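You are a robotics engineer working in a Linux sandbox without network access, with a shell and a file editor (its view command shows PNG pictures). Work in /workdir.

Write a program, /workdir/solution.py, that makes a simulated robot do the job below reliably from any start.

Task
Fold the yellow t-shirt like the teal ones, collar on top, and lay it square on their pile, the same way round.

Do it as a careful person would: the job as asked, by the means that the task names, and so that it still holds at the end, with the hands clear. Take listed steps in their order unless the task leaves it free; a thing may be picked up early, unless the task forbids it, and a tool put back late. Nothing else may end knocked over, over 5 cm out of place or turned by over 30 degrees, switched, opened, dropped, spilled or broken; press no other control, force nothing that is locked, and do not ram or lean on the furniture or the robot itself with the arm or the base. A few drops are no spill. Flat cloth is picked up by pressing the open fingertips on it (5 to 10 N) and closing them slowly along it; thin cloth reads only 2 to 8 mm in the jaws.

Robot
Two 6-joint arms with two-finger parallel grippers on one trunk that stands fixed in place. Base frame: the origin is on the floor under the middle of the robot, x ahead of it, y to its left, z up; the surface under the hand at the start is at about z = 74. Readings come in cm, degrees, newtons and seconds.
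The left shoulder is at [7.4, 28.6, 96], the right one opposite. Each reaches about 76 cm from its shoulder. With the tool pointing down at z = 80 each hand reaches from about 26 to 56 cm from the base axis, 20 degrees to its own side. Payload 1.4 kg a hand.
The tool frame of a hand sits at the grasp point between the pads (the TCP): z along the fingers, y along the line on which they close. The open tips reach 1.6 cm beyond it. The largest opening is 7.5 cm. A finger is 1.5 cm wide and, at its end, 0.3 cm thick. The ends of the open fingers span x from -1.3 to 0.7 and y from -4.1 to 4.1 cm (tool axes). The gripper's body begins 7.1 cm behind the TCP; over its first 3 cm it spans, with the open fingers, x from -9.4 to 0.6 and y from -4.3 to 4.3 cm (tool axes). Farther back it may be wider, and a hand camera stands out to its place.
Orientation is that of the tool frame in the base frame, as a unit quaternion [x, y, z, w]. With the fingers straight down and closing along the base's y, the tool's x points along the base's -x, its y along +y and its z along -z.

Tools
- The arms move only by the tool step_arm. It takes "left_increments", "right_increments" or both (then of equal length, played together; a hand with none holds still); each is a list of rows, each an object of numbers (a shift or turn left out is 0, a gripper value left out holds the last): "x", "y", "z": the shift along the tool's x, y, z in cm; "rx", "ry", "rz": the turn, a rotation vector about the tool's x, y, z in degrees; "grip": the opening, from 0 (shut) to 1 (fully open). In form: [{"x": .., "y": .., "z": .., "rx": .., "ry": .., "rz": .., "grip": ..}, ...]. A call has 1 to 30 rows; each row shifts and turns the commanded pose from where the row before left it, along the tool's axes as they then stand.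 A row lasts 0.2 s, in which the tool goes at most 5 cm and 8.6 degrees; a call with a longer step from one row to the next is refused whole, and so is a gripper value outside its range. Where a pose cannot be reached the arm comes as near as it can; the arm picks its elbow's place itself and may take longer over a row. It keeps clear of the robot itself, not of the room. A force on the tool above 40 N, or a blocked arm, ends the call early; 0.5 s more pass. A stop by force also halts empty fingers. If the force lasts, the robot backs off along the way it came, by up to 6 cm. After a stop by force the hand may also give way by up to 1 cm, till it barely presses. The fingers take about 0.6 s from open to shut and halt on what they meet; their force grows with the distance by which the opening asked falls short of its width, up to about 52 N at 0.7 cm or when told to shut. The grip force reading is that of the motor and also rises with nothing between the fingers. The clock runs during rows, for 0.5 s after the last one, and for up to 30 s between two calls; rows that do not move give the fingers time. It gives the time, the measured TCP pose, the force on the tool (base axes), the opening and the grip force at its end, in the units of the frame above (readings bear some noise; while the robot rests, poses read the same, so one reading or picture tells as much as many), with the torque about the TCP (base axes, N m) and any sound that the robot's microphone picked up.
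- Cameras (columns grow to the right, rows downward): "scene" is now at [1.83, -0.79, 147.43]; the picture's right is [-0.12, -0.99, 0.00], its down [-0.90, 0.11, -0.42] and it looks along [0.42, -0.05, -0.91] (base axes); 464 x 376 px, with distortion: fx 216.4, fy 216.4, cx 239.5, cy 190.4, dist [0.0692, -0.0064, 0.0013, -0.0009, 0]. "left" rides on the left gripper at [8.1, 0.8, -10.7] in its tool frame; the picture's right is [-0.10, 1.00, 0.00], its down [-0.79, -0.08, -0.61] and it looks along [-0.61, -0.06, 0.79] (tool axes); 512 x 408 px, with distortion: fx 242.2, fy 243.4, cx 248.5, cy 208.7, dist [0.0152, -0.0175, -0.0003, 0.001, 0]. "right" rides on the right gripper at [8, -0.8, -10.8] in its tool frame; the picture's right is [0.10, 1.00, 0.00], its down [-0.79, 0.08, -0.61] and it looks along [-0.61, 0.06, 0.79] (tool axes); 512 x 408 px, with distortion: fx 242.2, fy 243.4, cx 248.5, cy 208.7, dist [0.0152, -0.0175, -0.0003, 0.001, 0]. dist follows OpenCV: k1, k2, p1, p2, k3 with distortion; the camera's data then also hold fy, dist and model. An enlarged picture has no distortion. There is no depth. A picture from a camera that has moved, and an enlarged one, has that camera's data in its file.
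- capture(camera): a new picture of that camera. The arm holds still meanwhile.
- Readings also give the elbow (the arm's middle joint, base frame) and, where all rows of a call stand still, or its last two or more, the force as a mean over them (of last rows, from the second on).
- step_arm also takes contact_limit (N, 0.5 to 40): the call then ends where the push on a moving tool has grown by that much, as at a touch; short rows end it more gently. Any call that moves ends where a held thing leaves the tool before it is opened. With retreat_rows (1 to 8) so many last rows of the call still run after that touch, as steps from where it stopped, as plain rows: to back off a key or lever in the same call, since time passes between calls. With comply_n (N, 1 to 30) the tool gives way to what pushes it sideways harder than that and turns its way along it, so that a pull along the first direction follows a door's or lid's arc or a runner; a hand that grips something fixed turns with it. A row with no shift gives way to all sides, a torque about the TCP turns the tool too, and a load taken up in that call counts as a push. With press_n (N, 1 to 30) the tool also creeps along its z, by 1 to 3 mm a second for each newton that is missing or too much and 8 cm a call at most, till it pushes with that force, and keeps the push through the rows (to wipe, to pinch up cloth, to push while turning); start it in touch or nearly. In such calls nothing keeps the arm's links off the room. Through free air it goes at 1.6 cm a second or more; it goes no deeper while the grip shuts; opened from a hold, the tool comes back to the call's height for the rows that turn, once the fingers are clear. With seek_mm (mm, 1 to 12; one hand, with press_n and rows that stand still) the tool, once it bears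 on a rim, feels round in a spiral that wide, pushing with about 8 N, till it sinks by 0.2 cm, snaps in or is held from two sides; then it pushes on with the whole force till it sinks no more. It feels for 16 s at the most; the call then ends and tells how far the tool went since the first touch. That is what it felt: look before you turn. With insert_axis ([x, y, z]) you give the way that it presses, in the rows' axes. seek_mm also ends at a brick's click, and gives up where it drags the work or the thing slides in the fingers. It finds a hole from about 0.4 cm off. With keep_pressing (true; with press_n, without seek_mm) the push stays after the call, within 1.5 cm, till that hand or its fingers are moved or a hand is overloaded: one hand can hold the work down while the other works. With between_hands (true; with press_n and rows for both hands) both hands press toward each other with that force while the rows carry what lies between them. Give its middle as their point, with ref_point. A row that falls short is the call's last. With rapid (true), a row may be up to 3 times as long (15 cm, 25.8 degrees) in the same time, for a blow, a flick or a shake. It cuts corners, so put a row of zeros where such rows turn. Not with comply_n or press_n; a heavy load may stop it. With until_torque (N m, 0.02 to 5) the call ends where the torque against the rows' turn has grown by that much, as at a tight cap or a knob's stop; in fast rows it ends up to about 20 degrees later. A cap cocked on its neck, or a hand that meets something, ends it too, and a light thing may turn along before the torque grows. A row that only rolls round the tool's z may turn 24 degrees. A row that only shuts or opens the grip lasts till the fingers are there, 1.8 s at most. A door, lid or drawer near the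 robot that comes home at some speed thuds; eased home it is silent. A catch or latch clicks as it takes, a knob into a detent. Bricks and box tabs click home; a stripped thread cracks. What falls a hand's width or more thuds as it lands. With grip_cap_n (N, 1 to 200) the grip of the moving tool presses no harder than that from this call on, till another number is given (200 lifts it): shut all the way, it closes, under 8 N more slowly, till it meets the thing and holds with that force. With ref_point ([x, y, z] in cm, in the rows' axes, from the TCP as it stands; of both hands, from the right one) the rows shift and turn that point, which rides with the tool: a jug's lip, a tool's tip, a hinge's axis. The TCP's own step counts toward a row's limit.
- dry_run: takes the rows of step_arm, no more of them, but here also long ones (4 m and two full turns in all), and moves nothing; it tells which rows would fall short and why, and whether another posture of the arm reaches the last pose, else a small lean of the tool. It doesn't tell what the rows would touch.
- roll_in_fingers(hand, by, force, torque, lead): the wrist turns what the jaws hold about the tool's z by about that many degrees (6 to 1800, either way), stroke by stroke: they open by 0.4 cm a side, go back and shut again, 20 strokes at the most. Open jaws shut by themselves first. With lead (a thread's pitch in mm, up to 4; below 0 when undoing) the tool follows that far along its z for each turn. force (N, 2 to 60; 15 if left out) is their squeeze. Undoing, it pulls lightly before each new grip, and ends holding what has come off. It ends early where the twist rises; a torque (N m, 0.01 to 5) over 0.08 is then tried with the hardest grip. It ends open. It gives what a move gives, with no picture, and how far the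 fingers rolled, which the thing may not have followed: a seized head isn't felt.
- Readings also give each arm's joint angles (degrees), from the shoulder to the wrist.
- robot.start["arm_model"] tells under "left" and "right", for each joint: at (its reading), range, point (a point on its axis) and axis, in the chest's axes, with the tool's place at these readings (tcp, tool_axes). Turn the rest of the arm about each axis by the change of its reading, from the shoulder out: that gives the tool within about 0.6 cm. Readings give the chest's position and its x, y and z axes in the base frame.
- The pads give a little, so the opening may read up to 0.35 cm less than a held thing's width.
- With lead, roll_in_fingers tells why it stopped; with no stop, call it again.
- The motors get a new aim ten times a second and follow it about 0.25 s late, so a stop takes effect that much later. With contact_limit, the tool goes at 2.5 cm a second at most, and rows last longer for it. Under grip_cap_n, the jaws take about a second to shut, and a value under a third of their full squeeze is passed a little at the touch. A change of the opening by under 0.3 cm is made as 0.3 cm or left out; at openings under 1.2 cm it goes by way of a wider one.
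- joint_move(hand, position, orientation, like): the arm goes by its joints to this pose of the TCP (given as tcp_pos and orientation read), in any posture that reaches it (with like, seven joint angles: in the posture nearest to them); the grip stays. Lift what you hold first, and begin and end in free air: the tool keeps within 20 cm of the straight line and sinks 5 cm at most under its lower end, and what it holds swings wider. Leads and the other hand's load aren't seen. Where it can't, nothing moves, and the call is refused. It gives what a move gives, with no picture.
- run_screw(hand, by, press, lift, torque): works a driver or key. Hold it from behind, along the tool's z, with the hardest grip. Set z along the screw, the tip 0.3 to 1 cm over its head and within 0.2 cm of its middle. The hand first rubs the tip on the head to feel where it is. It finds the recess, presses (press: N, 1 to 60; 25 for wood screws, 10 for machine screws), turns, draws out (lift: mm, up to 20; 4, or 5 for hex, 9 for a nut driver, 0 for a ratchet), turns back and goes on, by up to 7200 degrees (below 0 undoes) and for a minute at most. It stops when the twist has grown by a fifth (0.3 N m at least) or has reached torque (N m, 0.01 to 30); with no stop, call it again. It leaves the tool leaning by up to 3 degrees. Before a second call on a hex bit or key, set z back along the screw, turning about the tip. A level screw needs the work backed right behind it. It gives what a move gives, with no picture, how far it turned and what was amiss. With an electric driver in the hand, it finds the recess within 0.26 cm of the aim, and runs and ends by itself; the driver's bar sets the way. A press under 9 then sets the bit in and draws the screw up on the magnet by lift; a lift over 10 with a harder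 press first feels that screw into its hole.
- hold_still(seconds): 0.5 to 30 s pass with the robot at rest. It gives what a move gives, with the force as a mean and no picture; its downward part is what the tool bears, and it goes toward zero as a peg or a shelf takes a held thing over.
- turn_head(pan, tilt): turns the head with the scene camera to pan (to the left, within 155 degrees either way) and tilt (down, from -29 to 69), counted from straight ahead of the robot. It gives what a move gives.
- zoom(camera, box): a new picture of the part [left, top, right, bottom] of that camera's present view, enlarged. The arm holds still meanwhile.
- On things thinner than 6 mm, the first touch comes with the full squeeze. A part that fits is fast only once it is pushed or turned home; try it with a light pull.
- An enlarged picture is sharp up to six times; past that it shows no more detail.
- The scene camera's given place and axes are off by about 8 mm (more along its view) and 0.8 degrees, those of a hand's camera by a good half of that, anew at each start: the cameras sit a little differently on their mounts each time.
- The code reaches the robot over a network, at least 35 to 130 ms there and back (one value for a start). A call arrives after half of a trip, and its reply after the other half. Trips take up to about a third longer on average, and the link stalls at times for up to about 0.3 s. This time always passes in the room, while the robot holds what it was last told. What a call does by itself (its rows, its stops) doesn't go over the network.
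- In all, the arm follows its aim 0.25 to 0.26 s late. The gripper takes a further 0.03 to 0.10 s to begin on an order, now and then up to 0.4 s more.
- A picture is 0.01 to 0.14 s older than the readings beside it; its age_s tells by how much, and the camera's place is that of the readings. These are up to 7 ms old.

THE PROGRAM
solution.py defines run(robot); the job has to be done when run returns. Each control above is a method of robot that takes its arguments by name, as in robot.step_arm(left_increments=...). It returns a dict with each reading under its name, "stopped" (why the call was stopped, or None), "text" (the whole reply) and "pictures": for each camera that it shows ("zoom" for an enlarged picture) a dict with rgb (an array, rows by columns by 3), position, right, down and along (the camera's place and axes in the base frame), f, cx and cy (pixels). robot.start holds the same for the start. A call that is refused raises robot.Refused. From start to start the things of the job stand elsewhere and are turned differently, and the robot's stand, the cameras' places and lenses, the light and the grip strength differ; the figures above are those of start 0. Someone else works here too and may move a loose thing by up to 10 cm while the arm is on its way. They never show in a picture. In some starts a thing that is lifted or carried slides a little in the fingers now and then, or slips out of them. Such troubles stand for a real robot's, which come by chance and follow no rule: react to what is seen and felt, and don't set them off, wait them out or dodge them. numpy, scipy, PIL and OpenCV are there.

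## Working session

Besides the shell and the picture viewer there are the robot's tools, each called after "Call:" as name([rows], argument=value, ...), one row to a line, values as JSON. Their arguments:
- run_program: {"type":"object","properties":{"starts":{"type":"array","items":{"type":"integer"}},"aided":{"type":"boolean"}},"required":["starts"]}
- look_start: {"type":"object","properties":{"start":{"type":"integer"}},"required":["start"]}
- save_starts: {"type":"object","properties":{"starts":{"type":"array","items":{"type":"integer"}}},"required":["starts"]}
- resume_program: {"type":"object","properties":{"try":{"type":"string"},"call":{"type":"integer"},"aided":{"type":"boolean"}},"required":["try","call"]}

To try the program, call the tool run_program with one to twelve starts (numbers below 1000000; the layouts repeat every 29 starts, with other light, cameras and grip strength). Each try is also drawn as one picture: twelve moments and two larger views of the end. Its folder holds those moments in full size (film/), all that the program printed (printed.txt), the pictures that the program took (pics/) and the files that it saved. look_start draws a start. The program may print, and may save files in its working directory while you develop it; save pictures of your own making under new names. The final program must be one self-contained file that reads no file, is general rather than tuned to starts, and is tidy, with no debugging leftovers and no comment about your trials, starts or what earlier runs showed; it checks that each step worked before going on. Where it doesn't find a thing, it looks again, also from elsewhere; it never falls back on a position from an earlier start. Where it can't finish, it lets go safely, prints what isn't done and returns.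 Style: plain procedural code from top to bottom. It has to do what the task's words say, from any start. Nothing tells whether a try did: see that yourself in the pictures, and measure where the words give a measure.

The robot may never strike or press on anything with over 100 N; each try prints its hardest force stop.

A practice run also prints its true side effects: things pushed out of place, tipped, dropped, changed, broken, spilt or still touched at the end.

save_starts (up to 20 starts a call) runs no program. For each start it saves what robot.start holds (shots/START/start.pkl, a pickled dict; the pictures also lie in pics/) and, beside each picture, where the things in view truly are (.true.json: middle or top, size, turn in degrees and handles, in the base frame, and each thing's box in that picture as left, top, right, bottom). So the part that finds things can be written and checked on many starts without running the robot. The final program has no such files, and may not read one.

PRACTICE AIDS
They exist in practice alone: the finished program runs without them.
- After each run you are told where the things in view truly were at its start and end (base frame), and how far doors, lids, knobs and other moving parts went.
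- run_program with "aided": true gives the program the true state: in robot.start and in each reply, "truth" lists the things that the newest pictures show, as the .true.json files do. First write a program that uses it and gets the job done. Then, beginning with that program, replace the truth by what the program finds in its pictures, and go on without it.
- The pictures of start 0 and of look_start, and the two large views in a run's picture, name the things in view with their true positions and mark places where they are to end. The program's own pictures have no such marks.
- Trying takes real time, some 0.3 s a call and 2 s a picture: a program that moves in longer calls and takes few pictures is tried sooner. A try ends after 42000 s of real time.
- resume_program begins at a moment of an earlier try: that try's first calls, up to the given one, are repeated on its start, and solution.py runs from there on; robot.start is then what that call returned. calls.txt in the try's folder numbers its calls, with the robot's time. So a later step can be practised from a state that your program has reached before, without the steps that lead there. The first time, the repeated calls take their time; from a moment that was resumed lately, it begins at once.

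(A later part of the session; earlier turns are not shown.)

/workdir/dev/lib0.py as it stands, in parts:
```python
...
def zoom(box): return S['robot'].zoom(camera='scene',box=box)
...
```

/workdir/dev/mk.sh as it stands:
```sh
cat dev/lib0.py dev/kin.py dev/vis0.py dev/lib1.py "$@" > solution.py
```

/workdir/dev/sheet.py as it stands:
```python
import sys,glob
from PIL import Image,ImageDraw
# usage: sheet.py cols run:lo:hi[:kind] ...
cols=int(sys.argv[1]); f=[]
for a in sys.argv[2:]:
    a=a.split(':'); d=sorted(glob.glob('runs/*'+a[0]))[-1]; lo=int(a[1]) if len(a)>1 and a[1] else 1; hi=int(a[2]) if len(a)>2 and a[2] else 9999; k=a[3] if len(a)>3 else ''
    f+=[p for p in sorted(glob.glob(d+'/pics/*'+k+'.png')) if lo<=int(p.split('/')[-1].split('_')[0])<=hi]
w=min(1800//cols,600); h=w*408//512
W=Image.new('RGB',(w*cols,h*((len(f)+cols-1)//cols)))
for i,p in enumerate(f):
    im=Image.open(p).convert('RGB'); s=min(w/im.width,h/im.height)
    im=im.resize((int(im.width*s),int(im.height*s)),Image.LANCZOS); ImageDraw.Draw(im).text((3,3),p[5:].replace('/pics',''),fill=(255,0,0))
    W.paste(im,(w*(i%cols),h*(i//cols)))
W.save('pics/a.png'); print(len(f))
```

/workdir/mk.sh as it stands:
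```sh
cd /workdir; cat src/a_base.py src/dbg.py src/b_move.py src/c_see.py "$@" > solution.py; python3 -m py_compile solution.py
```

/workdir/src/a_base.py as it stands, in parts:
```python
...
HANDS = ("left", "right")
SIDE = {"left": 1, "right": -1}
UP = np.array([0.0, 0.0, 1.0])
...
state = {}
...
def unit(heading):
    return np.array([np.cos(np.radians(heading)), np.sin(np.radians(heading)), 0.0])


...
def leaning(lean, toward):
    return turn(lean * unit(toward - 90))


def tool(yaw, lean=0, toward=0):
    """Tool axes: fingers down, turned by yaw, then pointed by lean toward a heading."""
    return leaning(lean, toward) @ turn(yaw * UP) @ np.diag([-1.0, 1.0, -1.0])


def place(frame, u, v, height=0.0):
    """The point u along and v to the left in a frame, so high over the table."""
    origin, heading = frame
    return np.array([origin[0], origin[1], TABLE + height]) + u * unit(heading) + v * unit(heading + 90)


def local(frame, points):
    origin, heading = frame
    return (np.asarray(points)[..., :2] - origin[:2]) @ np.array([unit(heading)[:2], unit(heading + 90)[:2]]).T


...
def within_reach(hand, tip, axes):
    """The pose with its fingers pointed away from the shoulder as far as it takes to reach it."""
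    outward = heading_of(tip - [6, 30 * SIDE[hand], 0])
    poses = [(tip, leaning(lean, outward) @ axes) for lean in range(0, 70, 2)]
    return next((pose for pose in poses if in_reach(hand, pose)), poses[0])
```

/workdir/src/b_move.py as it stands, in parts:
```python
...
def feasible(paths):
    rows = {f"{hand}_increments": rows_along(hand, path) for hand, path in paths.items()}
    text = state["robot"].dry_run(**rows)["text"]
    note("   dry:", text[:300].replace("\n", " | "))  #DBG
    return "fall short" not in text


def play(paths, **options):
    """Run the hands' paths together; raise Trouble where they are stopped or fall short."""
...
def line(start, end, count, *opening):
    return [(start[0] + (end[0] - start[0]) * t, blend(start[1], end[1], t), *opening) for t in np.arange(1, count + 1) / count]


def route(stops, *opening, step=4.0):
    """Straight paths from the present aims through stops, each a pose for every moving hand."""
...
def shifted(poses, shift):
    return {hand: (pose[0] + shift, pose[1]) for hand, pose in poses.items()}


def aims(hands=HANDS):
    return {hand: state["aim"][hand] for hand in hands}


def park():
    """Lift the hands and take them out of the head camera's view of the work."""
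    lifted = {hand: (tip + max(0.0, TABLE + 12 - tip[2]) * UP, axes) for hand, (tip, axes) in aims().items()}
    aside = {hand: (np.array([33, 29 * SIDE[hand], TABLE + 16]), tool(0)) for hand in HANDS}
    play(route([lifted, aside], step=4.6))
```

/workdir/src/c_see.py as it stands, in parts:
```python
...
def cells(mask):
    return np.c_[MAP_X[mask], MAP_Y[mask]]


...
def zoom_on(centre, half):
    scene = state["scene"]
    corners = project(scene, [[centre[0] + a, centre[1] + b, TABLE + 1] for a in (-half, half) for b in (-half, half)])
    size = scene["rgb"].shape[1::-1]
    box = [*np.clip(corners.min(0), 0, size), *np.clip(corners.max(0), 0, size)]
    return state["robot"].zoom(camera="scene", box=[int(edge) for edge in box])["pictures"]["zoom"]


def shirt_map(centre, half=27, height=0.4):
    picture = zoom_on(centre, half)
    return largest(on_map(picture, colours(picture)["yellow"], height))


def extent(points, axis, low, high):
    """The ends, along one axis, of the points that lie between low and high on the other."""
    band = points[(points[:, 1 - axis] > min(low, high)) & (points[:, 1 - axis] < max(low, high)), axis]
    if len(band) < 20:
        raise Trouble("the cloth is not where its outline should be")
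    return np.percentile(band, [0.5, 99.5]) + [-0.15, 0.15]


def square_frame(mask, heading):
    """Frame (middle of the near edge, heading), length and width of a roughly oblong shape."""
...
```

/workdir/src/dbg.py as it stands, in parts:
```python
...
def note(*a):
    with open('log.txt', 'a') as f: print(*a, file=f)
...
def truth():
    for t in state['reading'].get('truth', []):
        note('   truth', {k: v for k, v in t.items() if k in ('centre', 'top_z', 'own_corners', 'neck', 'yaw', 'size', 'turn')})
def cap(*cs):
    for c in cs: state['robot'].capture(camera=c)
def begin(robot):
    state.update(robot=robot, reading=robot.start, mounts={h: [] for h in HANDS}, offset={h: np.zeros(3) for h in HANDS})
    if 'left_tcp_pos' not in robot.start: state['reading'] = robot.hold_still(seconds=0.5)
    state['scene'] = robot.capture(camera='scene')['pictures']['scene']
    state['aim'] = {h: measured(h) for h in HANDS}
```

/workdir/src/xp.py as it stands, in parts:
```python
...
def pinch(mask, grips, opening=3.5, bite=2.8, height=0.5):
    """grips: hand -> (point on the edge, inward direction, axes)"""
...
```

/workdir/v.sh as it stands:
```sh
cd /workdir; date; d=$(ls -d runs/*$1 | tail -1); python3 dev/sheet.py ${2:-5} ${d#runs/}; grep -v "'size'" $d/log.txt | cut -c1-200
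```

View /workdir/pics/a.png

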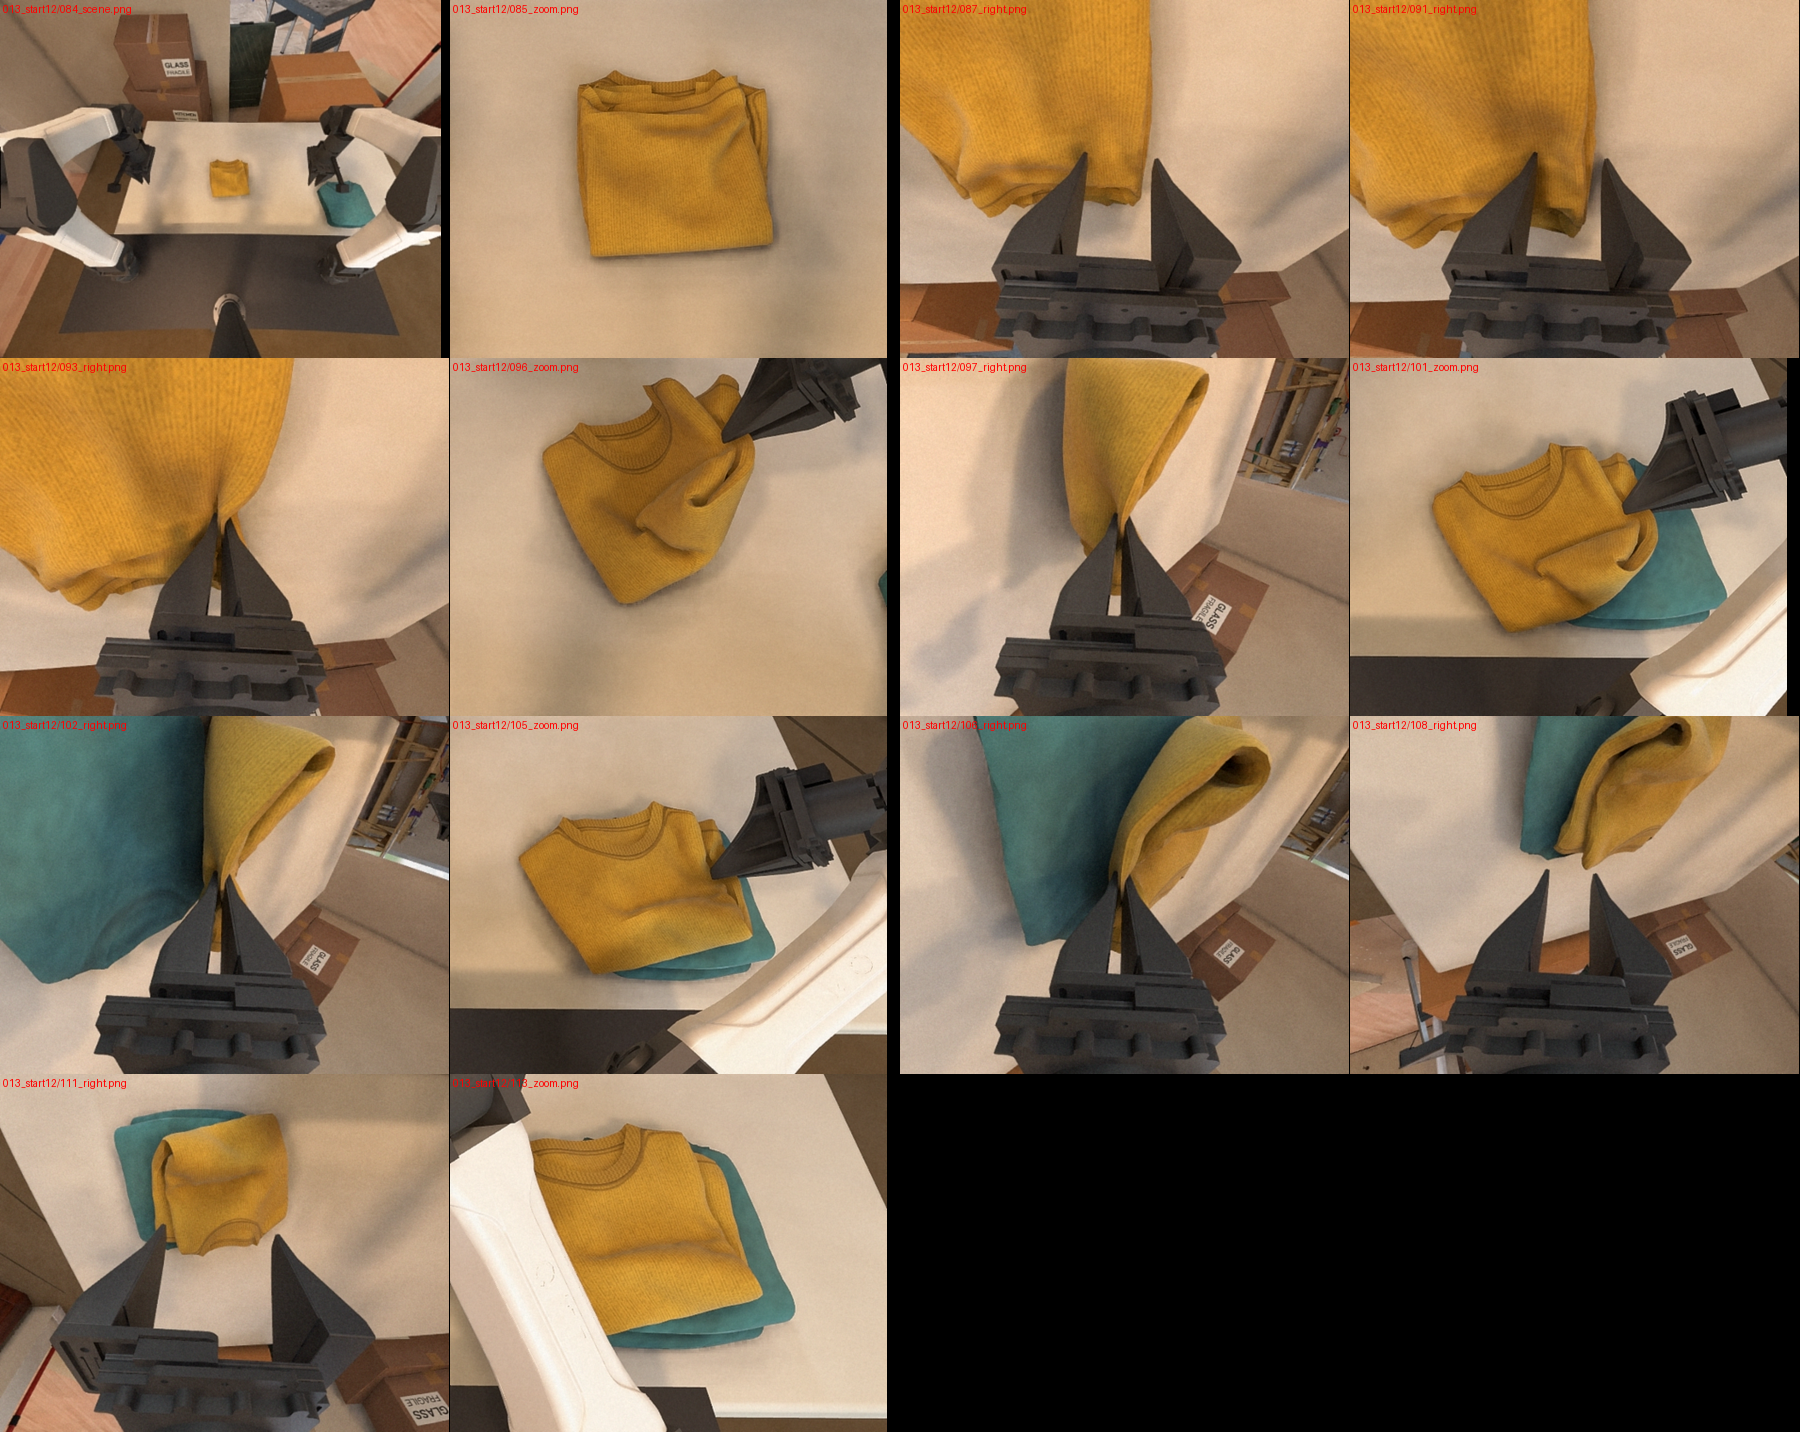

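```bash
cd /workdir; cat >> src/xp.py <<'EOF'
def finalview(pile):
    play(route([{'right':within_reach('right',place(pile,-4,0,21),tool(0))}],7.5,step=4.6)); 
    state['robot'].zoom(camera='right',box=[90,0,390,240]); truth()
def drag(pile,lift=7,lean=55,end=-8):
    P=lambda v,z,lean: {'right':within_reach('right',place(pile,-.5,v,z),tool(pile[1],lean,pile[1]+90))}
    paths=route([P(20,3,lean),P(11,lift,lean),P(3,lift,lean)],step=2.5); feasible(paths); play(paths)
    zoom_on([36,-40],20); cap('right'); truth()
    paths=route([P(-4,6,lean),P(end,5.5,lean)],step=2); feasible(paths); play(paths)
    zoom_on([36,-48],20); cap('right'); truth()
    p,R=state['aim']['right']; d=unit(pile[1]-90)
    play({'right':[(*within_reach('right',p+a*d+b*UP,R),3.0) for a,b in ((.1,.2),(.2,.4),(1,.4),(2,.4),(3,.4),(4,.5),(5.5,2),(6,5),(6,8))]})
    cap('right')
    finalview(pile)
def run(robot):
    begin(robot)
    try: carry()
    except Trouble as e:
        print('trouble', e); zoom_on([40, -25], 35); cap(*HANDS)
EOF
cat > src/x5.py <<'EOF'
def carry():
    mask = shirt_map([44, 0], 18)
    frame, length, width = square_frame(mask, 0); heading=frame[1]
    pile=(np.array([32.2,-47.7]),4.0)
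    c=place(frame,9,0,1.2)-[.7,-1,0]
    play(route([{'right':(c+5*UP,tool(125))},{'right':(c,tool(125))}],7.5,step=4.6))
    play({'right':[state['aim']['right']]*4},press_n=4); cap('right')
    p=state['aim']['right'][0]; q=np.array([36,-12,p[2]])
    play({'right':[(p+(q-p)*t,tool(125-180*t)) for t in np.arange(1,23)/22]},press_n=3); cap('right')
    play(route([shifted(aims(['right']),5*UP)])); park(); truth()
    mask = shirt_map([37, -12], 18)
    frame, length, width = square_frame(mask, 0); heading=frame[1]; note(frame,length,width)
    inward=unit(heading+90)
    pinch(mask, {'right':(place(frame,10,-width/2,.2),inward,tool(heading,12,heading+90))}, opening=4.6, bite=3.7, height=0.8)
    p,R=state['aim']['right']
    play(route([{'right':(p+1.5*UP-2*inward,tool(heading,50,heading+90))}]))
    zoom_on([36,-20],20); cap('right'); truth()
    drag(pile)
EOF
sh mk.sh src/xp.py src/x5.py
```

```text
(no output)
```

Call:
resume_program(try="010_start12", call=70, aided=true)

```text
start 12: the program ran to its end; ended at 103 s after 32 calls; force stops 0; side effects: none; picture: runs/014_start12/film.png
truly, at the start (base frame, cm): yellow t-shirt middle [42.2, -2.3, 74.2], its own corners (two of the hem, then the upper outer ends) [[21.5, -17.2, 74.2], [21.8, 13.0, 74.2], [52.5, 20.6, 74.3], [52.0, -25.5, 74.3]], the middle of its top edge [60.2, -2.5, 74.2], 100% lying open; folded teal t-shirt middle [32.2, -47.7, 77.0], turned -86.0 degrees; folded teal t-shirt middle [31.6, -47.3, 75.0], turned -89.0 degrees
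truly, at the end (base frame, cm): yellow t-shirt middle [35.0, -48.4, 79.0], its own corners (two of the hem, then the upper outer ends) [[26.7, -42.7, 78.4], [25.7, -50.3, 79.1], [33.0, -43.7, 78.9], [31.6, -49.9, 79.2]], the middle of its top edge [25.7, -46.6, 78.3], 26% lying open; folded teal t-shirt middle [32.0, -51.8, 77.0], turned -97.0 degrees; folded teal t-shirt middle [31.6, -49.2, 75.0], turned -95.0 degrees
```

```bash
sh /workdir/v.sh _start12 5
```

```text
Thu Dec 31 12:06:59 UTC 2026
16
   32  76.0 carry r [43.75  1.12 75.35] err [0.29 0.19 0.15] 0.3deg F [1.2, 0.3, 1.6] gap 7.5 0.1 
   68  77.4 carry r [43.74  1.11 75.21] err [0.28 0.18 0.01] 0.3deg F [-1.4, -1.1, 4.9] gap 7.48 0.1 
  216  82.4 carry r [ 36.5  -11.11  74.66] err [ 0.5   0.89 -0.2 ] 2.3deg F [1.1, 2.6, 3.5] gap 7.5 0.1 
  242  83.5 carry r [ 36.35 -11.75  79.26] err [ 0.35  0.25 -0.16] 0.5deg F [-0.3, -0.3, -0.9] gap 7.5 0.0 
  249  85.8 park l [32.99 28.99 89.92] err [-0.01 -0.01 -0.08] 0.1deg F [0.3, 0.2, 0.2] gap 2.04 0.1 
  249  85.8 park r [ 33.16 -29.01  89.84] err [ 0.16 -0.01 -0.16] 0.5deg F [1.1, 0.1, -0.9] gap 7.5 0.0 
   truth {'centre': [37.4, -11.9, 75.1], 'top_z': 77.4, 'own_corners': [[27.9, -9.6, 74.7], [28.8, -15.7, 74.4], [34.0, -7.9, 75.0], [34.7, -14.0, 75.2]], 'neck': [27.5, -13.7, 74.2]}
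(array([ 27.18582271, -13.18926552,  74.        ]), np.float64(6.64520881549628)) 20.596368531244856 17.852018459780936
  254  87.3 pinch r [ 38.23 -19.24  78.81] err [0.24 0.26 0.11] 0.1deg F [-1.7, 0.3, 0.2] gap 4.6 0.1 
   locate right [ 0.76 -0.23  0.44 -1.    5.59 -6.74] share 1.00 185 [-0.11 -0.11 -0.08]
  267  88.9 pinch r [ 37.56 -19.21  74.48] err [ 0.33  0.07 -0.02] 0.2deg F [-0.1, 0.5, 0.8] gap 4.6 0.0 
  289  90.0 pinch r [ 37.5  -19.18  74.23] err [ 0.27  0.11 -0.27] 0.2deg F [1.2, -2.2, 8.6] gap 4.6 0.0 
  326  91.7 pinch r [ 37.01 -16.78  74.26] err [0.07 0.04 0.63] 0.9deg F [-1.6, -1.5, 7.7] gap 0.6 32.4 
  370  93.4 carry r [ 37.42 -18.92  75.38] err [ 0.25 -0.11  0.2 ] 0.4deg F [-1.6, -0.1, 0.3] gap 0.58 31.9 
   truth {'centre': [38.2, -12.9, 75.3], 'top_z': 78.2, 'own_corners': [[28.8, -10.1, 74.7], [29.7, -16.7, 74.5], [34.9, -8.7, 75.1], [35.3, -15.1, 75.2]], 'neck': [28.4, -14.3, 74.2]}
   dry: every row is in reach
  465  96.8 drag r [ 31.54 -44.77  81.39] err [ 0.05 -0.03  0.39] 0.3deg F [1.3, -1.4, -0.9] gap 0.54 53.3 
   truth {'centre': [33.7, -38.9, 78.4], 'top_z': 84.1, 'own_corners': [[25.1, -35.5, 74.9], [24.7, -41.1, 79.2], [31.4, -35.4, 75.0], [30.5, -40.1, 79.8]], 'neck': [24.1, -38.7, 77.0]}
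   dry: every row is in reach
  530  98.9 drag r [ 32.35 -55.54  80.07] err [0.09 0.18 0.57] 1.1deg F [-1.6, 2.0, 0.8] gap 0.54 53.7 
   truth {'centre': [35.0, -48.4, 79.3], 'top_z': 83.3, 'own_corners': [[26.8, -42.8, 78.4], [25.7, -50.5, 79.1], [33.0, -43.7, 78.9], [31.6, -50.0, 79.2]], 'neck': [25.7, -46.7, 78.4]}
  576 101.4 drag r [ 32.58 -61.59  87.86] err [-0.1   0.11  0.36] 0.4deg F [2.1, -3.1, 0.2] gap 3.04 0.1 
  580 103.1 finalview r [ 28.37 -48.05  95.29] err [ 0.16 -0.07  0.29] 0.3deg F [0.6, -0.1, 0.2] gap 7.5 0.2 
   truth {'centre': [35.0, -48.4, 79.0], 'top_z': 82.4, 'own_corners': [[26.7, -42.7, 78.4], [25.7, -50.3, 79.1], [33.0, -43.7, 78.9], [31.6, -49.9, 79.2]], 'neck': [25.7, -46.6, 78.3]}
```

View /workdir/pics/a.png

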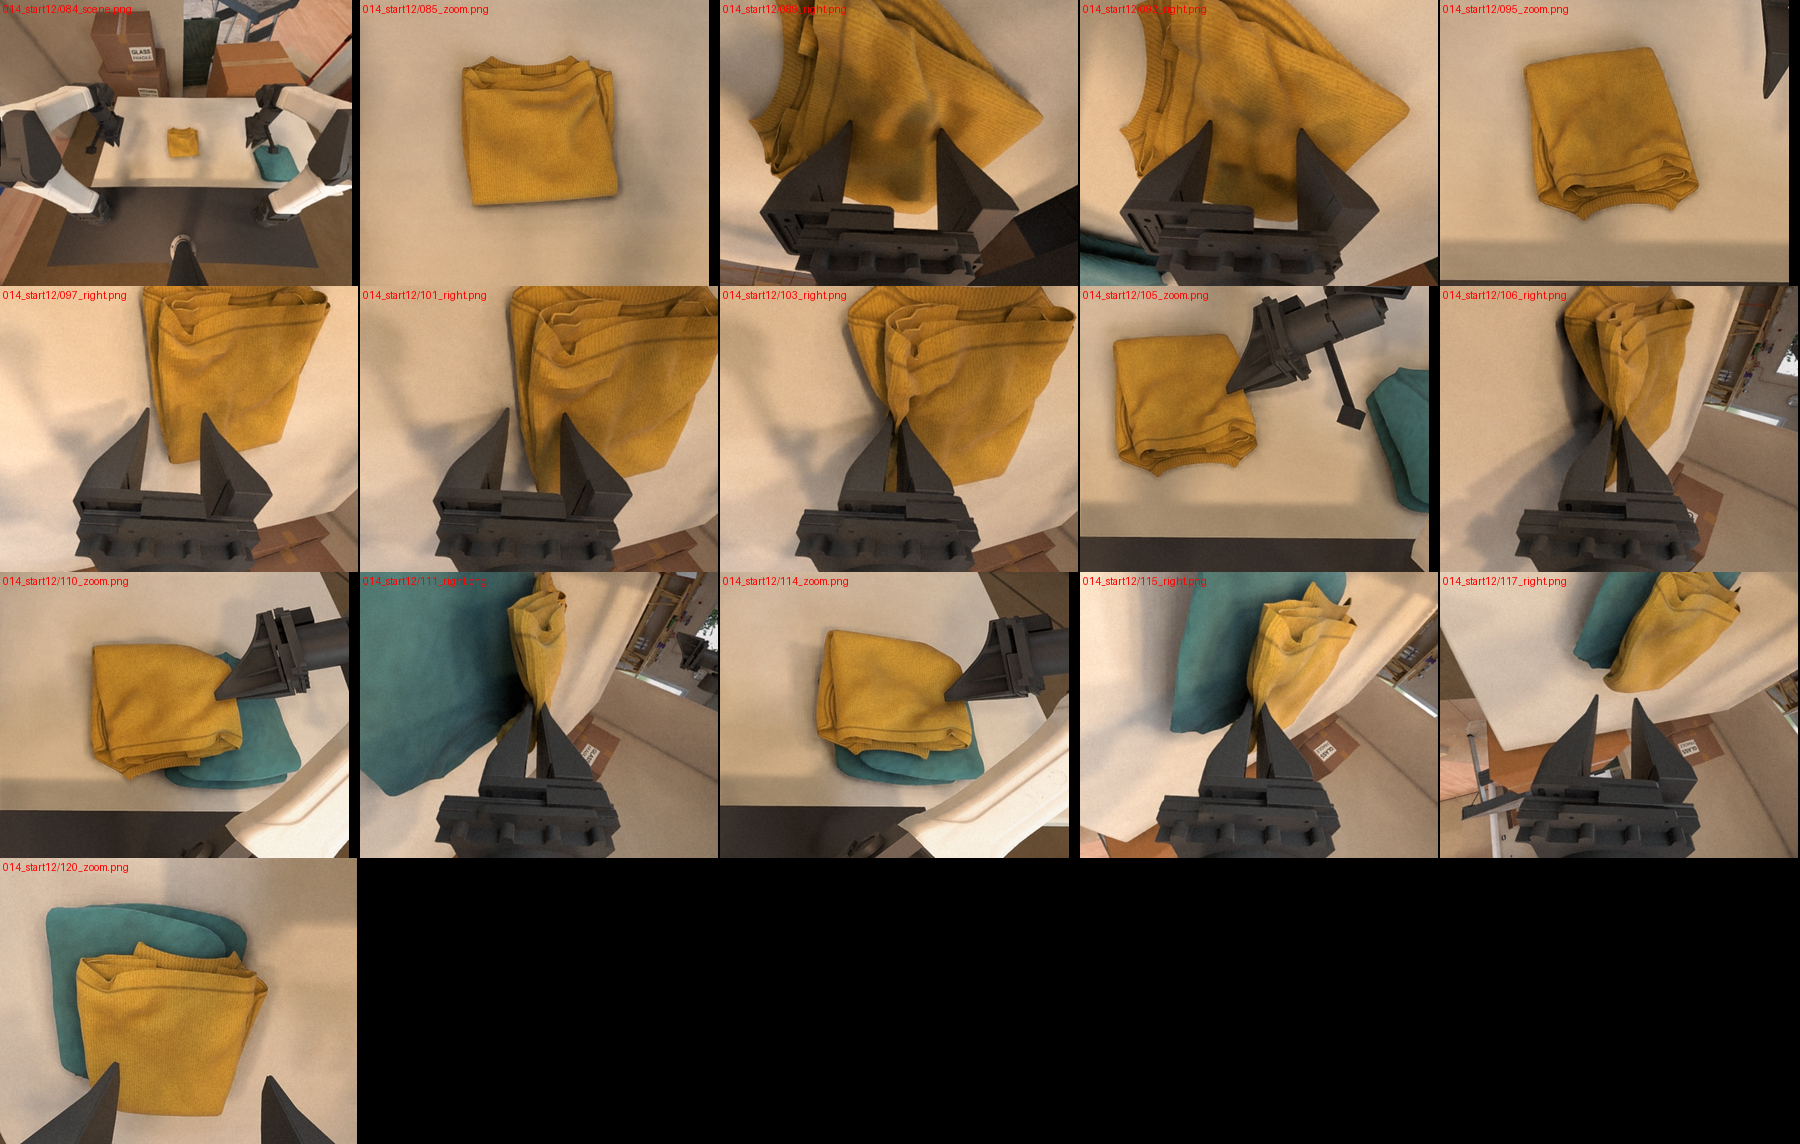

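```bash
cd /workdir; grep -n "size\|drag" runs/014_start12/log.txt | cut -c1-120; cat > src/x6.py <<'EOF'
def carry():
    mask = shirt_map([44, 0], 18)
    frame, length, width = square_frame(mask, 0); heading=frame[1]
    inward=unit(heading-90)
    R=within_reach('right',place(frame,9,width/2,4.5),tool(heading,20,heading-90))[1]
    note(R)
    pinch(mask, {'right':(place(frame,9.5,width/2,.2),inward,R)}, opening=4.6, bite=3.7, height=0.8)
    p,R=state['aim']['right']
    P=lambda a,b,c:{'right':within_reach('right',p+inward*a+UP*b,tool(heading,c,heading+90))}
    paths=route([P(1,3,-5),P(5,7,5),P(11,9,25),P(17,10,45)],step=3); feasible(paths); play(paths)
    zoom_on([44,-8],18); cap('right'); truth()
    paths=route([P(23,10,55)],step=3); feasible(paths); play(paths)
    zoom_on([44,-12],18); cap('right'); truth()
    paths=route([P(27,8,55),P(31,4,55),P(34,1.2,55)],step=3); feasible(paths); play(paths)
    zoom_on([44,-18],18); cap('right'); truth()
    p,R=state['aim']['right']
    play({'right':[(*within_reach('right',p+a*inward+b*UP,R),3.0) for a,b in ((.1,.2),(.2,.4),(1,.4),(2,.4),(3,.4),(4,.5),(5.5,2),(6,5),(6,8))]})
    zoom_on([44,-18],18); cap('right'); truth()
EOF
sh mk.sh src/xp.py src/x6.py
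```

```text
8:   truth {'centre': [32.2, -47.7, 77.0], 'size': [18.0, 19.9, 2.0], 'yaw': -86.0}
9:   truth {'centre': [31.6, -47.3, 75.0], 'size': [18.0, 19.9, 2.0], 'yaw': -89.0}
18:   truth {'centre': [31.6, -47.3, 75.0], 'size': [18.0, 19.9, 2.0], 'yaw': -89.0}
19:   truth {'centre': [32.2, -47.7, 77.0], 'size': [18.0, 19.9, 2.0], 'yaw': -86.0}
21:  465  96.8 drag r [ 31.54 -44.77  81.39] err [ 0.05 -0.03  0.39] 0.3deg F [1.3, -1.4, -0.9] gap 0.54 53.3 
23:   truth {'centre': [32.2, -47.7, 77.0], 'size': [18.0, 19.9, 2.0], 'yaw': -86.0}
24:   truth {'centre': [31.6, -47.3, 75.0], 'size': [18.0, 19.9, 2.0], 'yaw': -89.0}
26:  530  98.9 drag r [ 32.35 -55.54  80.07] err [0.09 0.18 0.57] 1.1deg F [-1.6, 2.0, 0.8] gap 0.54 53.7 
28:   truth {'centre': [32.0, -51.8, 77.0], 'size': [18.0, 19.9, 2.0], 'yaw': -97.0}
29:   truth {'centre': [31.6, -49.2, 75.0], 'size': [18.0, 19.9, 2.0], 'yaw': -95.0}
30:  576 101.4 drag r [ 32.58 -61.59  87.86] err [-0.1   0.11  0.36] 0.4deg F [2.1, -3.1, 0.2] gap 3.04 0.1 
33:   truth {'centre': [32.0, -51.8, 77.0], 'size': [18.0, 19.9, 2.0], 'yaw': -97.0}
34:   truth {'centre': [31.6, -49.2, 75.0], 'size': [18.0, 19.9, 2.0], 'yaw': -95.0}
```

Call:
resume_program(try="010_start12", call=70, aided=true)

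```text
start 12: the program ran to its end; ended at 88 s after 24 calls; force stops 0; side effects: none; picture: runs/015_start12/film.png
truly, at the start (base frame, cm): yellow t-shirt middle [42.2, -2.3, 74.2], its own corners (two of the hem, then the upper outer ends) [[21.5, -17.2, 74.2], [21.8, 13.0, 74.2], [52.5, 20.6, 74.3], [52.0, -25.5, 74.3]], the middle of its top edge [60.2, -2.5, 74.2], 100% lying open; folded teal t-shirt middle [32.2, -47.7, 77.0], turned -86.0 degrees; folded teal t-shirt middle [31.6, -47.3, 75.0], turned -89.0 degrees
truly, at the end (base frame, cm): yellow t-shirt middle [44.9, -21.6, 76.2], its own corners (two of the hem, then the upper outer ends) [[53.2, -14.9, 76.5], [53.6, -22.5, 75.3], [46.9, -16.0, 76.0], [48.1, -21.7, 75.7]], the middle of its top edge [54.1, -18.2, 76.0], 21% lying open; folded teal t-shirt middle [32.2, -47.7, 77.0], turned -86.0 degrees; folded teal t-shirt middle [31.6, -47.3, 75.0], turned -89.0 degrees
```

```bash
sh /workdir/v.sh _start12 5
```

```text
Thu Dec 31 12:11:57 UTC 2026
13
[[-0.94727041  0.01421521  0.32011981]
 [ 0.00505533  0.99955415 -0.02942682]
 [-0.3203954  -0.02625684 -0.94691994]]
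   13  74.3 pinch r [44.07  7.35 78.62] err [-0.23 -0.06 -0.08] 0.3deg F [3.1, 2.5, -0.7] gap 4.58 0.1 
   locate right [ 0.1  -1.45 -0.36  4.03 -0.21 -4.14] share 0.90 121 [-0.1  -0.05 -0.08]
   29  75.8 pinch r [44.37  8.87 75.35] err [0.17 0.   0.53] 0.4deg F [-2.0, -3.9, 6.3] gap 4.58 0.4 
   51  77.0 pinch r [44.4   8.81 75.32] err [ 0.2  -0.05  0.5 ] 0.3deg F [-1.3, -0.8, 7.2] gap 4.58 0.3 
   90  79.2 pinch r [44.73  7.38 75.31] err [0.39 0.82 0.6 ] 1.9deg F [0.1, 2.0, 8.0] gap 0.48 52.6 
   dry: every row is in reach
  131  81.9 carry r [ 45.45 -10.27  84.37] err [ 0.26  0.15 -0.24] 0.7deg F [1.7, -0.6, -0.1] gap 0.44 53.2 
   truth {'centre': [43.6, -9.7, 79.2], 'top_z': 86.9, 'own_corners': [[51.0, -4.2, 74.7], [52.0, -8.5, 79.6], [45.7, -7.4, 74.7], [46.4, -8.7, 79.8]], 'neck': [52.0, -5.2, 77.0]}
   dry: every row is in reach
  155  83.0 carry r [ 45.56 -16.4   84.35] err [ 0.09  0.01 -0.26] 1.1deg F [-1.9, 1.2, -0.2] gap 0.44 52.7 
   truth {'centre': [44.0, -15.3, 79.3], 'top_z': 86.8, 'own_corners': [[50.7, -8.4, 75.1], [52.3, -14.2, 80.0], [45.5, -11.9, 74.7], [46.9, -14.3, 80.1]], 'neck': [52.1, -10.6, 77.4]}
   dry: every row is in reach
  191  85.0 carry r [ 46.2  -27.18  75.93] err [0.19 0.22 0.11] 0.2deg F [-2.5, 2.0, 0.5] gap 0.44 52.5 
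   truth {'centre': [45.0, -21.8, 76.7], 'top_z': 82.0, 'own_corners': [[53.3, -15.2, 76.4], [53.7, -22.9, 75.2], [47.0, -16.2, 76.0], [48.2, -22.1, 76.0]], 'neck': [54.1, -18.5, 75.8]}
  229  87.5 carry r [ 46.42 -33.31  83.74] err [ 0.13  0.08 -0.08] 0.4deg F [3.2, -1.5, -0.9] gap 2.96 0.1 
   truth {'centre': [44.9, -21.6, 76.2], 'top_z': 79.9, 'own_corners': [[53.2, -14.9, 76.5], [53.6, -22.5, 75.3], [46.9, -16.0, 76.0], [48.1, -21.7, 75.7]], 'neck': [54.1, -18.2, 76.0]}
```

View /workdir/pics/a.png

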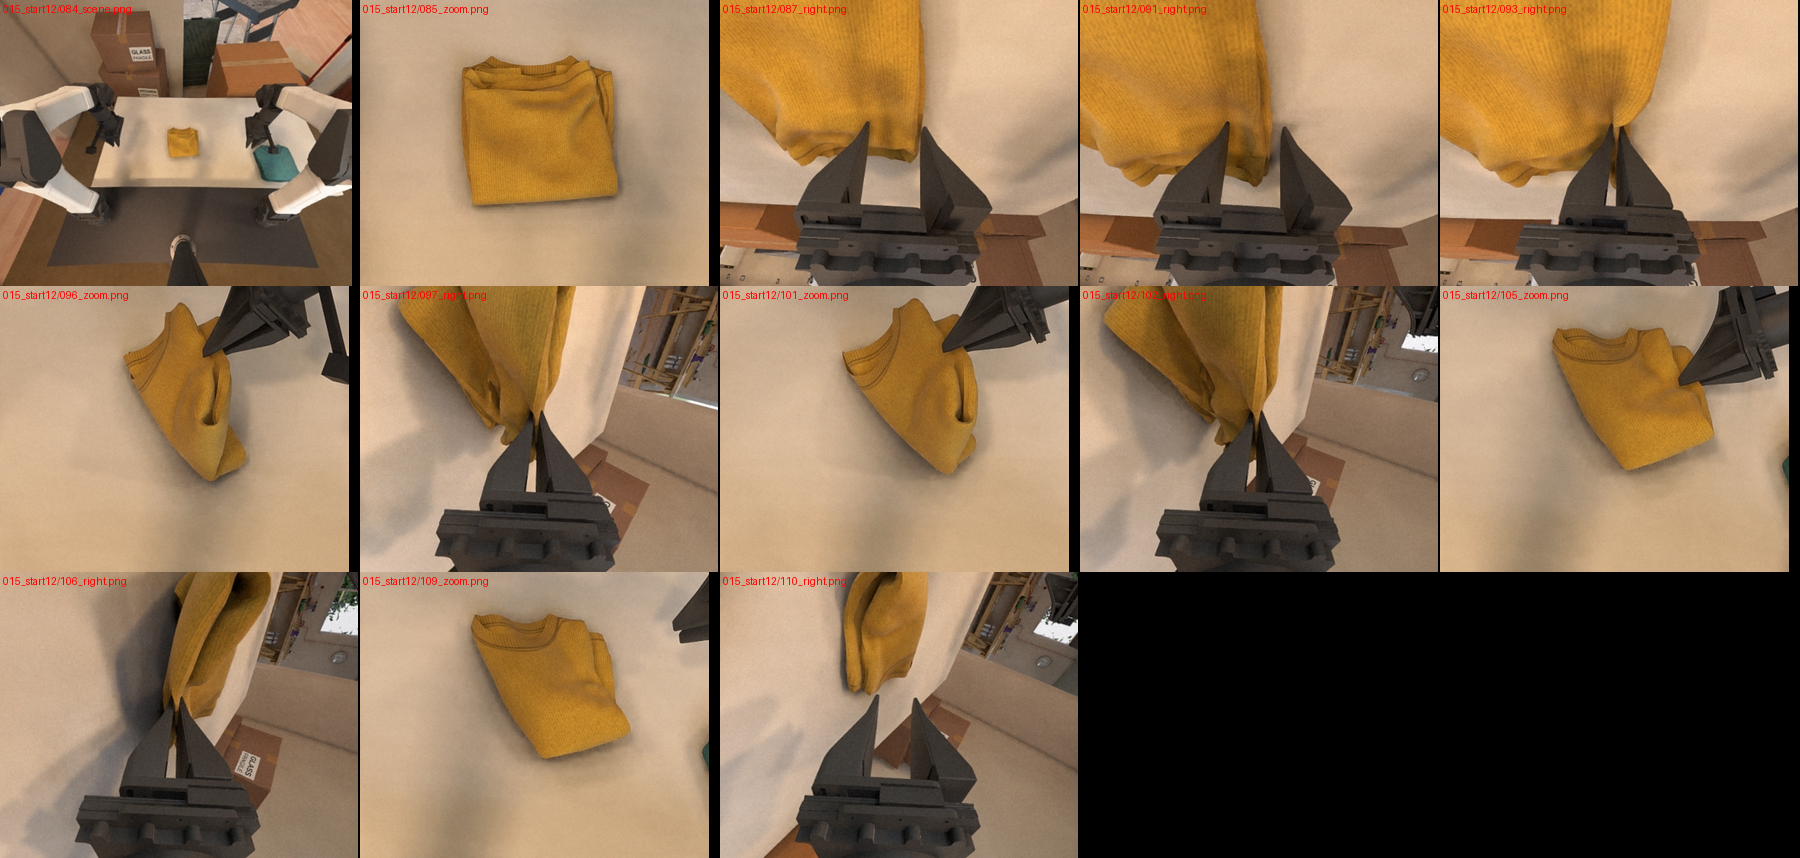

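```bash
cd /workdir; cat > src/x7.py <<'EOF'
def spin():
    mask = shirt_map([46, 0])
    frame, length, width = square_frame(mask, 0); heading=frame[1]
    c=place(frame,19.5,0,.5)-[.7,-1,0]
    play(route([{'left':(np.array([26,36,90.]),tool(0)),'right':(c+5*UP,tool(124))}],7.5,step=4.6))
    play(route([{'right':(c,tool(124))}],step=2))
    play({'right':[state['aim']['right']]*4},press_n=5); cap('right')
    p=state['aim']['right'][0]; q=np.array([46,0,p[2]])
    play({'right':[(p+(q-p)*t,tool(124-(180+heading+2)*t)) for t in np.arange(1,24)/23]},press_n=3); cap('right')
    play(route([shifted(aims(['right']),4*UP-[3,0,0])])); park(); truth()
def fold_in_half():
    mask = shirt_map([46, 0])
    frame, length, width = square_frame(mask, 0)
    heading = frame[1]; inside = local(frame, cells(mask))
    note('strip', frame, length, width); truth()
    sides = dict(zip(("right", "left"), extent(inside, 1, 3, 6)))
    grips = {}
    for hand in HANDS:
        v = sides[hand] - 2.9 * SIDE[hand]
        u = extent(inside, 0, v + .6*SIDE[hand], v + 1.6*SIDE[hand])[0]
        inward = heading - 90 * SIDE[hand]
        grips[hand] = place(frame, u, v, .2), unit(heading), leaning(7,heading)@tool(inward, 22, inward)
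    pinch(mask, grips, opening=4.6, bite=3.7)
    start = {hand: local(frame, state["aim"][hand][0] + state["offset"][hand]) for hand in HANDS}
    def pose(hand, u, height, lean):
        return within_reach(hand, place(frame, u, start[hand][1], height) - state["offset"][hand], leaning(lean+7, heading + 180) @ grips[hand][2])
    play(route([{h:pose(h,4,4,-7) for h in HANDS},{h:pose(h,4,18,0) for h in HANDS}], step=3))
    picture = zoom_on([44, 0], 22); cap(*HANDS); truth()
    t=[t for t in state['reading']['truth'] if 'neck' in t][0]
    collar=local(frame,np.mean(t['own_corners'][:2],0))[0]+2.2
    fold, end = collar - 20.3, collar - 4.5
    note('collar', collar)
    lean=25
    span = end - fold
    paths = {}
    for hand in HANDS:
        paths[hand] = line(state["aim"][hand], pose(hand, fold, span + 1.5, 0), 3)
        for t in np.arange(1, 9) / 8:
            u = fold + span * (np.sin(np.pi * t / 2) + t) / 2
            paths[hand].append(pose(hand, u, 2.5 + (span - 1.0) * (np.cos(np.pi * t / 2) + 1 - t) / 2, lean * t * t))
    feasible(paths)
    play(paths); zoom_on([44, 0], 22); cap(*HANDS); truth()
    paths = {hand: [(*pose(hand, end + a, 2.5 + b, lean), 2.5) for a, b in ((0.1, 0), (0.3, 0), (1, -0.1), (2, -0.3), (3, -0.3), (3.5, 1.2), (3.5, 4), (2.5, 7))] for hand in HANDS}
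    feasible(paths)
    play(paths)
    play(route([shifted(aims(), 2 * UP - 6 * unit(heading))]))
    park()
    mask = shirt_map([46, 0], 18); note('packet', square_frame(mask, heading)); truth()
def carry():
    spin(); fold_in_half()
EOF
sh mk.sh src/xp.py src/x7.py
```

```text
(no output)
```

Call:
resume_program(try="009_start12", call=45, aided=true)

```text
start 12: the program crashed; ended at 77 s after 27 calls; force stops 0; side effects: child tee is still touched; picture: runs/016_start12/film.png
truly, at the start (base frame, cm): yellow t-shirt middle [42.2, -2.3, 74.2], its own corners (two of the hem, then the upper outer ends) [[21.5, -17.2, 74.2], [21.8, 13.0, 74.2], [52.5, 20.6, 74.3], [52.0, -25.5, 74.3]], the middle of its top edge [60.2, -2.5, 74.2], 100% lying open; folded teal t-shirt middle [32.2, -47.7, 77.0], turned -86.0 degrees; folded teal t-shirt middle [31.6, -47.3, 75.0], turned -89.0 degrees
truly, at the end (base frame, cm): yellow t-shirt middle [42.5, 1.5, 78.7], its own corners (two of the hem, then the upper outer ends) [[32.4, 6.7, 94.2], [36.7, 10.0, 90.4], [44.5, -7.6, 75.4], [48.9, -3.0, 75.8]], the middle of its top edge [53.1, -9.9, 74.2], 41% lying open
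Traceback (most recent call last):
  File "solution.py", line 415, in run
    try: carry()
         ~~~~~^^
  File "solution.py", line 467, in carry
    spin(); fold_in_half()
            ~~~~~~~~~~~~^^
  File "solution.py", line 459, in fold_in_half
    play(paths); zoom_on([44, 0], 22); cap(*HANDS); truth()
    ~~~~^^^^^^^
  File "solution.py", line 163, in play
    state["reading"] = state["robot"].step_arm(**rows, **options)
                       ~~~~~~~~~~~~~~~~~~~~~~~^^^^^^^^^^^^^^^^^^^
Refused: row 1 steps farther than a row can; nothing moved
```

```bash
sh /workdir/v.sh _start12 5
```

```text
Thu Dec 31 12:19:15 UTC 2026
15
    8  53.9 spin l [26.11 36.16 90.  ] err [ 0.11  0.16 -0.  ] 0.3deg F [1.7, -0.2, -1.0] gap 7.5 0.1 
    8  53.9 spin r [43.72  1.2  80.19] err [ 0.08 -0.03  0.69] 0.3deg F [-1.8, -2.4, 0.1] gap 7.48 0.0 
   18  55.1 spin r [43.75  1.2  75.25] err [ 0.12 -0.03  0.75] 0.1deg F [-3.5, -2.1, 0.6] gap 7.48 0.1 
   45  56.4 spin r [43.85  1.19 74.96] err [ 0.21 -0.04  0.46] 0.5deg F [-1.4, -1.7, 4.2] gap 7.46 0.1 
  152  61.7 spin r [45.96  1.2  74.63] err [-0.04  1.2  -0.03] 3.7deg F [0.3, 2.0, 7.3] gap 7.48 0.0 
  170  62.7 spin r [43.25  0.06 77.77] err [ 0.25  0.06 -0.34] 0.6deg F [1.8, 1.6, -1.0] gap 7.48 0.1 
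  180  65.2 park l [33.07 28.98 90.1 ] err [ 0.07 -0.02  0.1 ] 0.4deg F [-0.5, 0.3, -1.0] gap 7.5 0.0 
  180  65.2 park r [ 33.4  -29.36  89.74] err [ 0.4  -0.36 -0.26] 0.2deg F [1.3, -0.2, 0.1] gap 7.48 0.1 
   truth {'centre': [45.9, -2.3, 74.8], 'top_z': 77.1, 'own_corners': [[31.2, 9.7, 75.0], [37.6, 8.7, 75.5], [49.6, -11.8, 75.5], [53.3, -6.6, 75.9]], 'neck': [58.5, -12.6, 74.2]}
strip (array([32.87833208, 11.84329261, 74.        ]), np.float64(-46.34058983988802)) 36.16760305446056 17.664788303110328
   truth {'centre': [45.9, -2.3, 74.8], 'top_z': 77.1, 'own_corners': [[31.2, 9.7, 75.0], [37.6, 8.7, 75.5], [49.6, -11.8, 75.5], [53.3, -6.6, 75.9]], 'neck': [58.5, -12.6, 74.2]}
  189  69.4 pinch l [39.58 13.53 78.6 ] err [ 0.14  0.2  -0.1 ] 0.2deg F [-1.8, 0.7, 1.0] gap 4.6 0.2 
  189  69.4 pinch r [29.46  7.33 78.61] err [-0.16 -0.29 -0.09] 0.3deg F [-0.8, -1.9, -0.2] gap 4.56 0.1 
   locate left [ 0.44 -0.41 -0.23  1.94 -2.14 -1.06] share 1.00 79 [0.01 0.43 0.04]
   locate right [ 0.96 -1.6  -0.46 -1.53  5.86 -3.11] share 1.00 127 [-0.11 -0.11 -0.08]
  207  71.0 pinch l [39.11 13.98 75.16] err [0.12 0.24 0.28] 1.0deg F [4.4, 5.3, 9.5] gap 4.6 0.1 
  207  71.0 pinch r [28.33  8.4  75.07] err [-0.34 -0.82  0.19] 1.9deg F [-3.1, -5.2, 11.3] gap 4.56 0.1 
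  226  72.2 pinch l [39.07 13.93 75.2 ] err [0.07 0.2  0.33] 0.8deg F [2.9, 4.2, 7.7] gap 4.6 0.0 
  226  72.2 pinch r [28.32  8.39 75.1 ] err [-0.35 -0.84  0.23] 1.8deg F [-2.1, -3.2, 10.4] gap 4.56 0.2 
  262  73.9 pinch l [40.29 12.33 74.95] err [-0.26  0.32  0.24] 1.0deg F [0.1, 3.5, 3.0] gap 0.24 16.6 
  262  73.9 pinch r [29.48  7.19 75.05] err [-0.87 -0.41  0.42] 1.3deg F [-3.2, -1.0, 9.2] gap 0.3 44.8 
  308  76.2 fold_in_half l [39.66 13.21 91.91] err [ 0.32 -0.11 -0.09] 0.7deg F [1.7, 0.7, 1.1] gap 0.24 16.7 
  308  76.2 fold_in_half r [30.29  6.21 92.07] err [-0.62 -0.74  0.07] 1.3deg F [0.2, 0.5, -1.2] gap 0.28 44.2 
   truth {'centre': [42.5, 1.5, 78.7], 'top_z': 94.2, 'own_corners': [[32.5, 6.7, 94.2], [36.7, 10.0, 90.4], [44.5, -7.6, 75.4], [48.9, -3.0, 75.8]], 'neck': [53.1, -9.9, 74.2]}
collar 5.91583291187705
   dry: left hand would fall short: row 1, 2, 3, 4, 5, 6, 7 (row 1: joint 6 at its end (1 is at the shoulder); short by 2.2 cm and 0.0 degrees; no clear posture reaches the last pose from here; it doe
```

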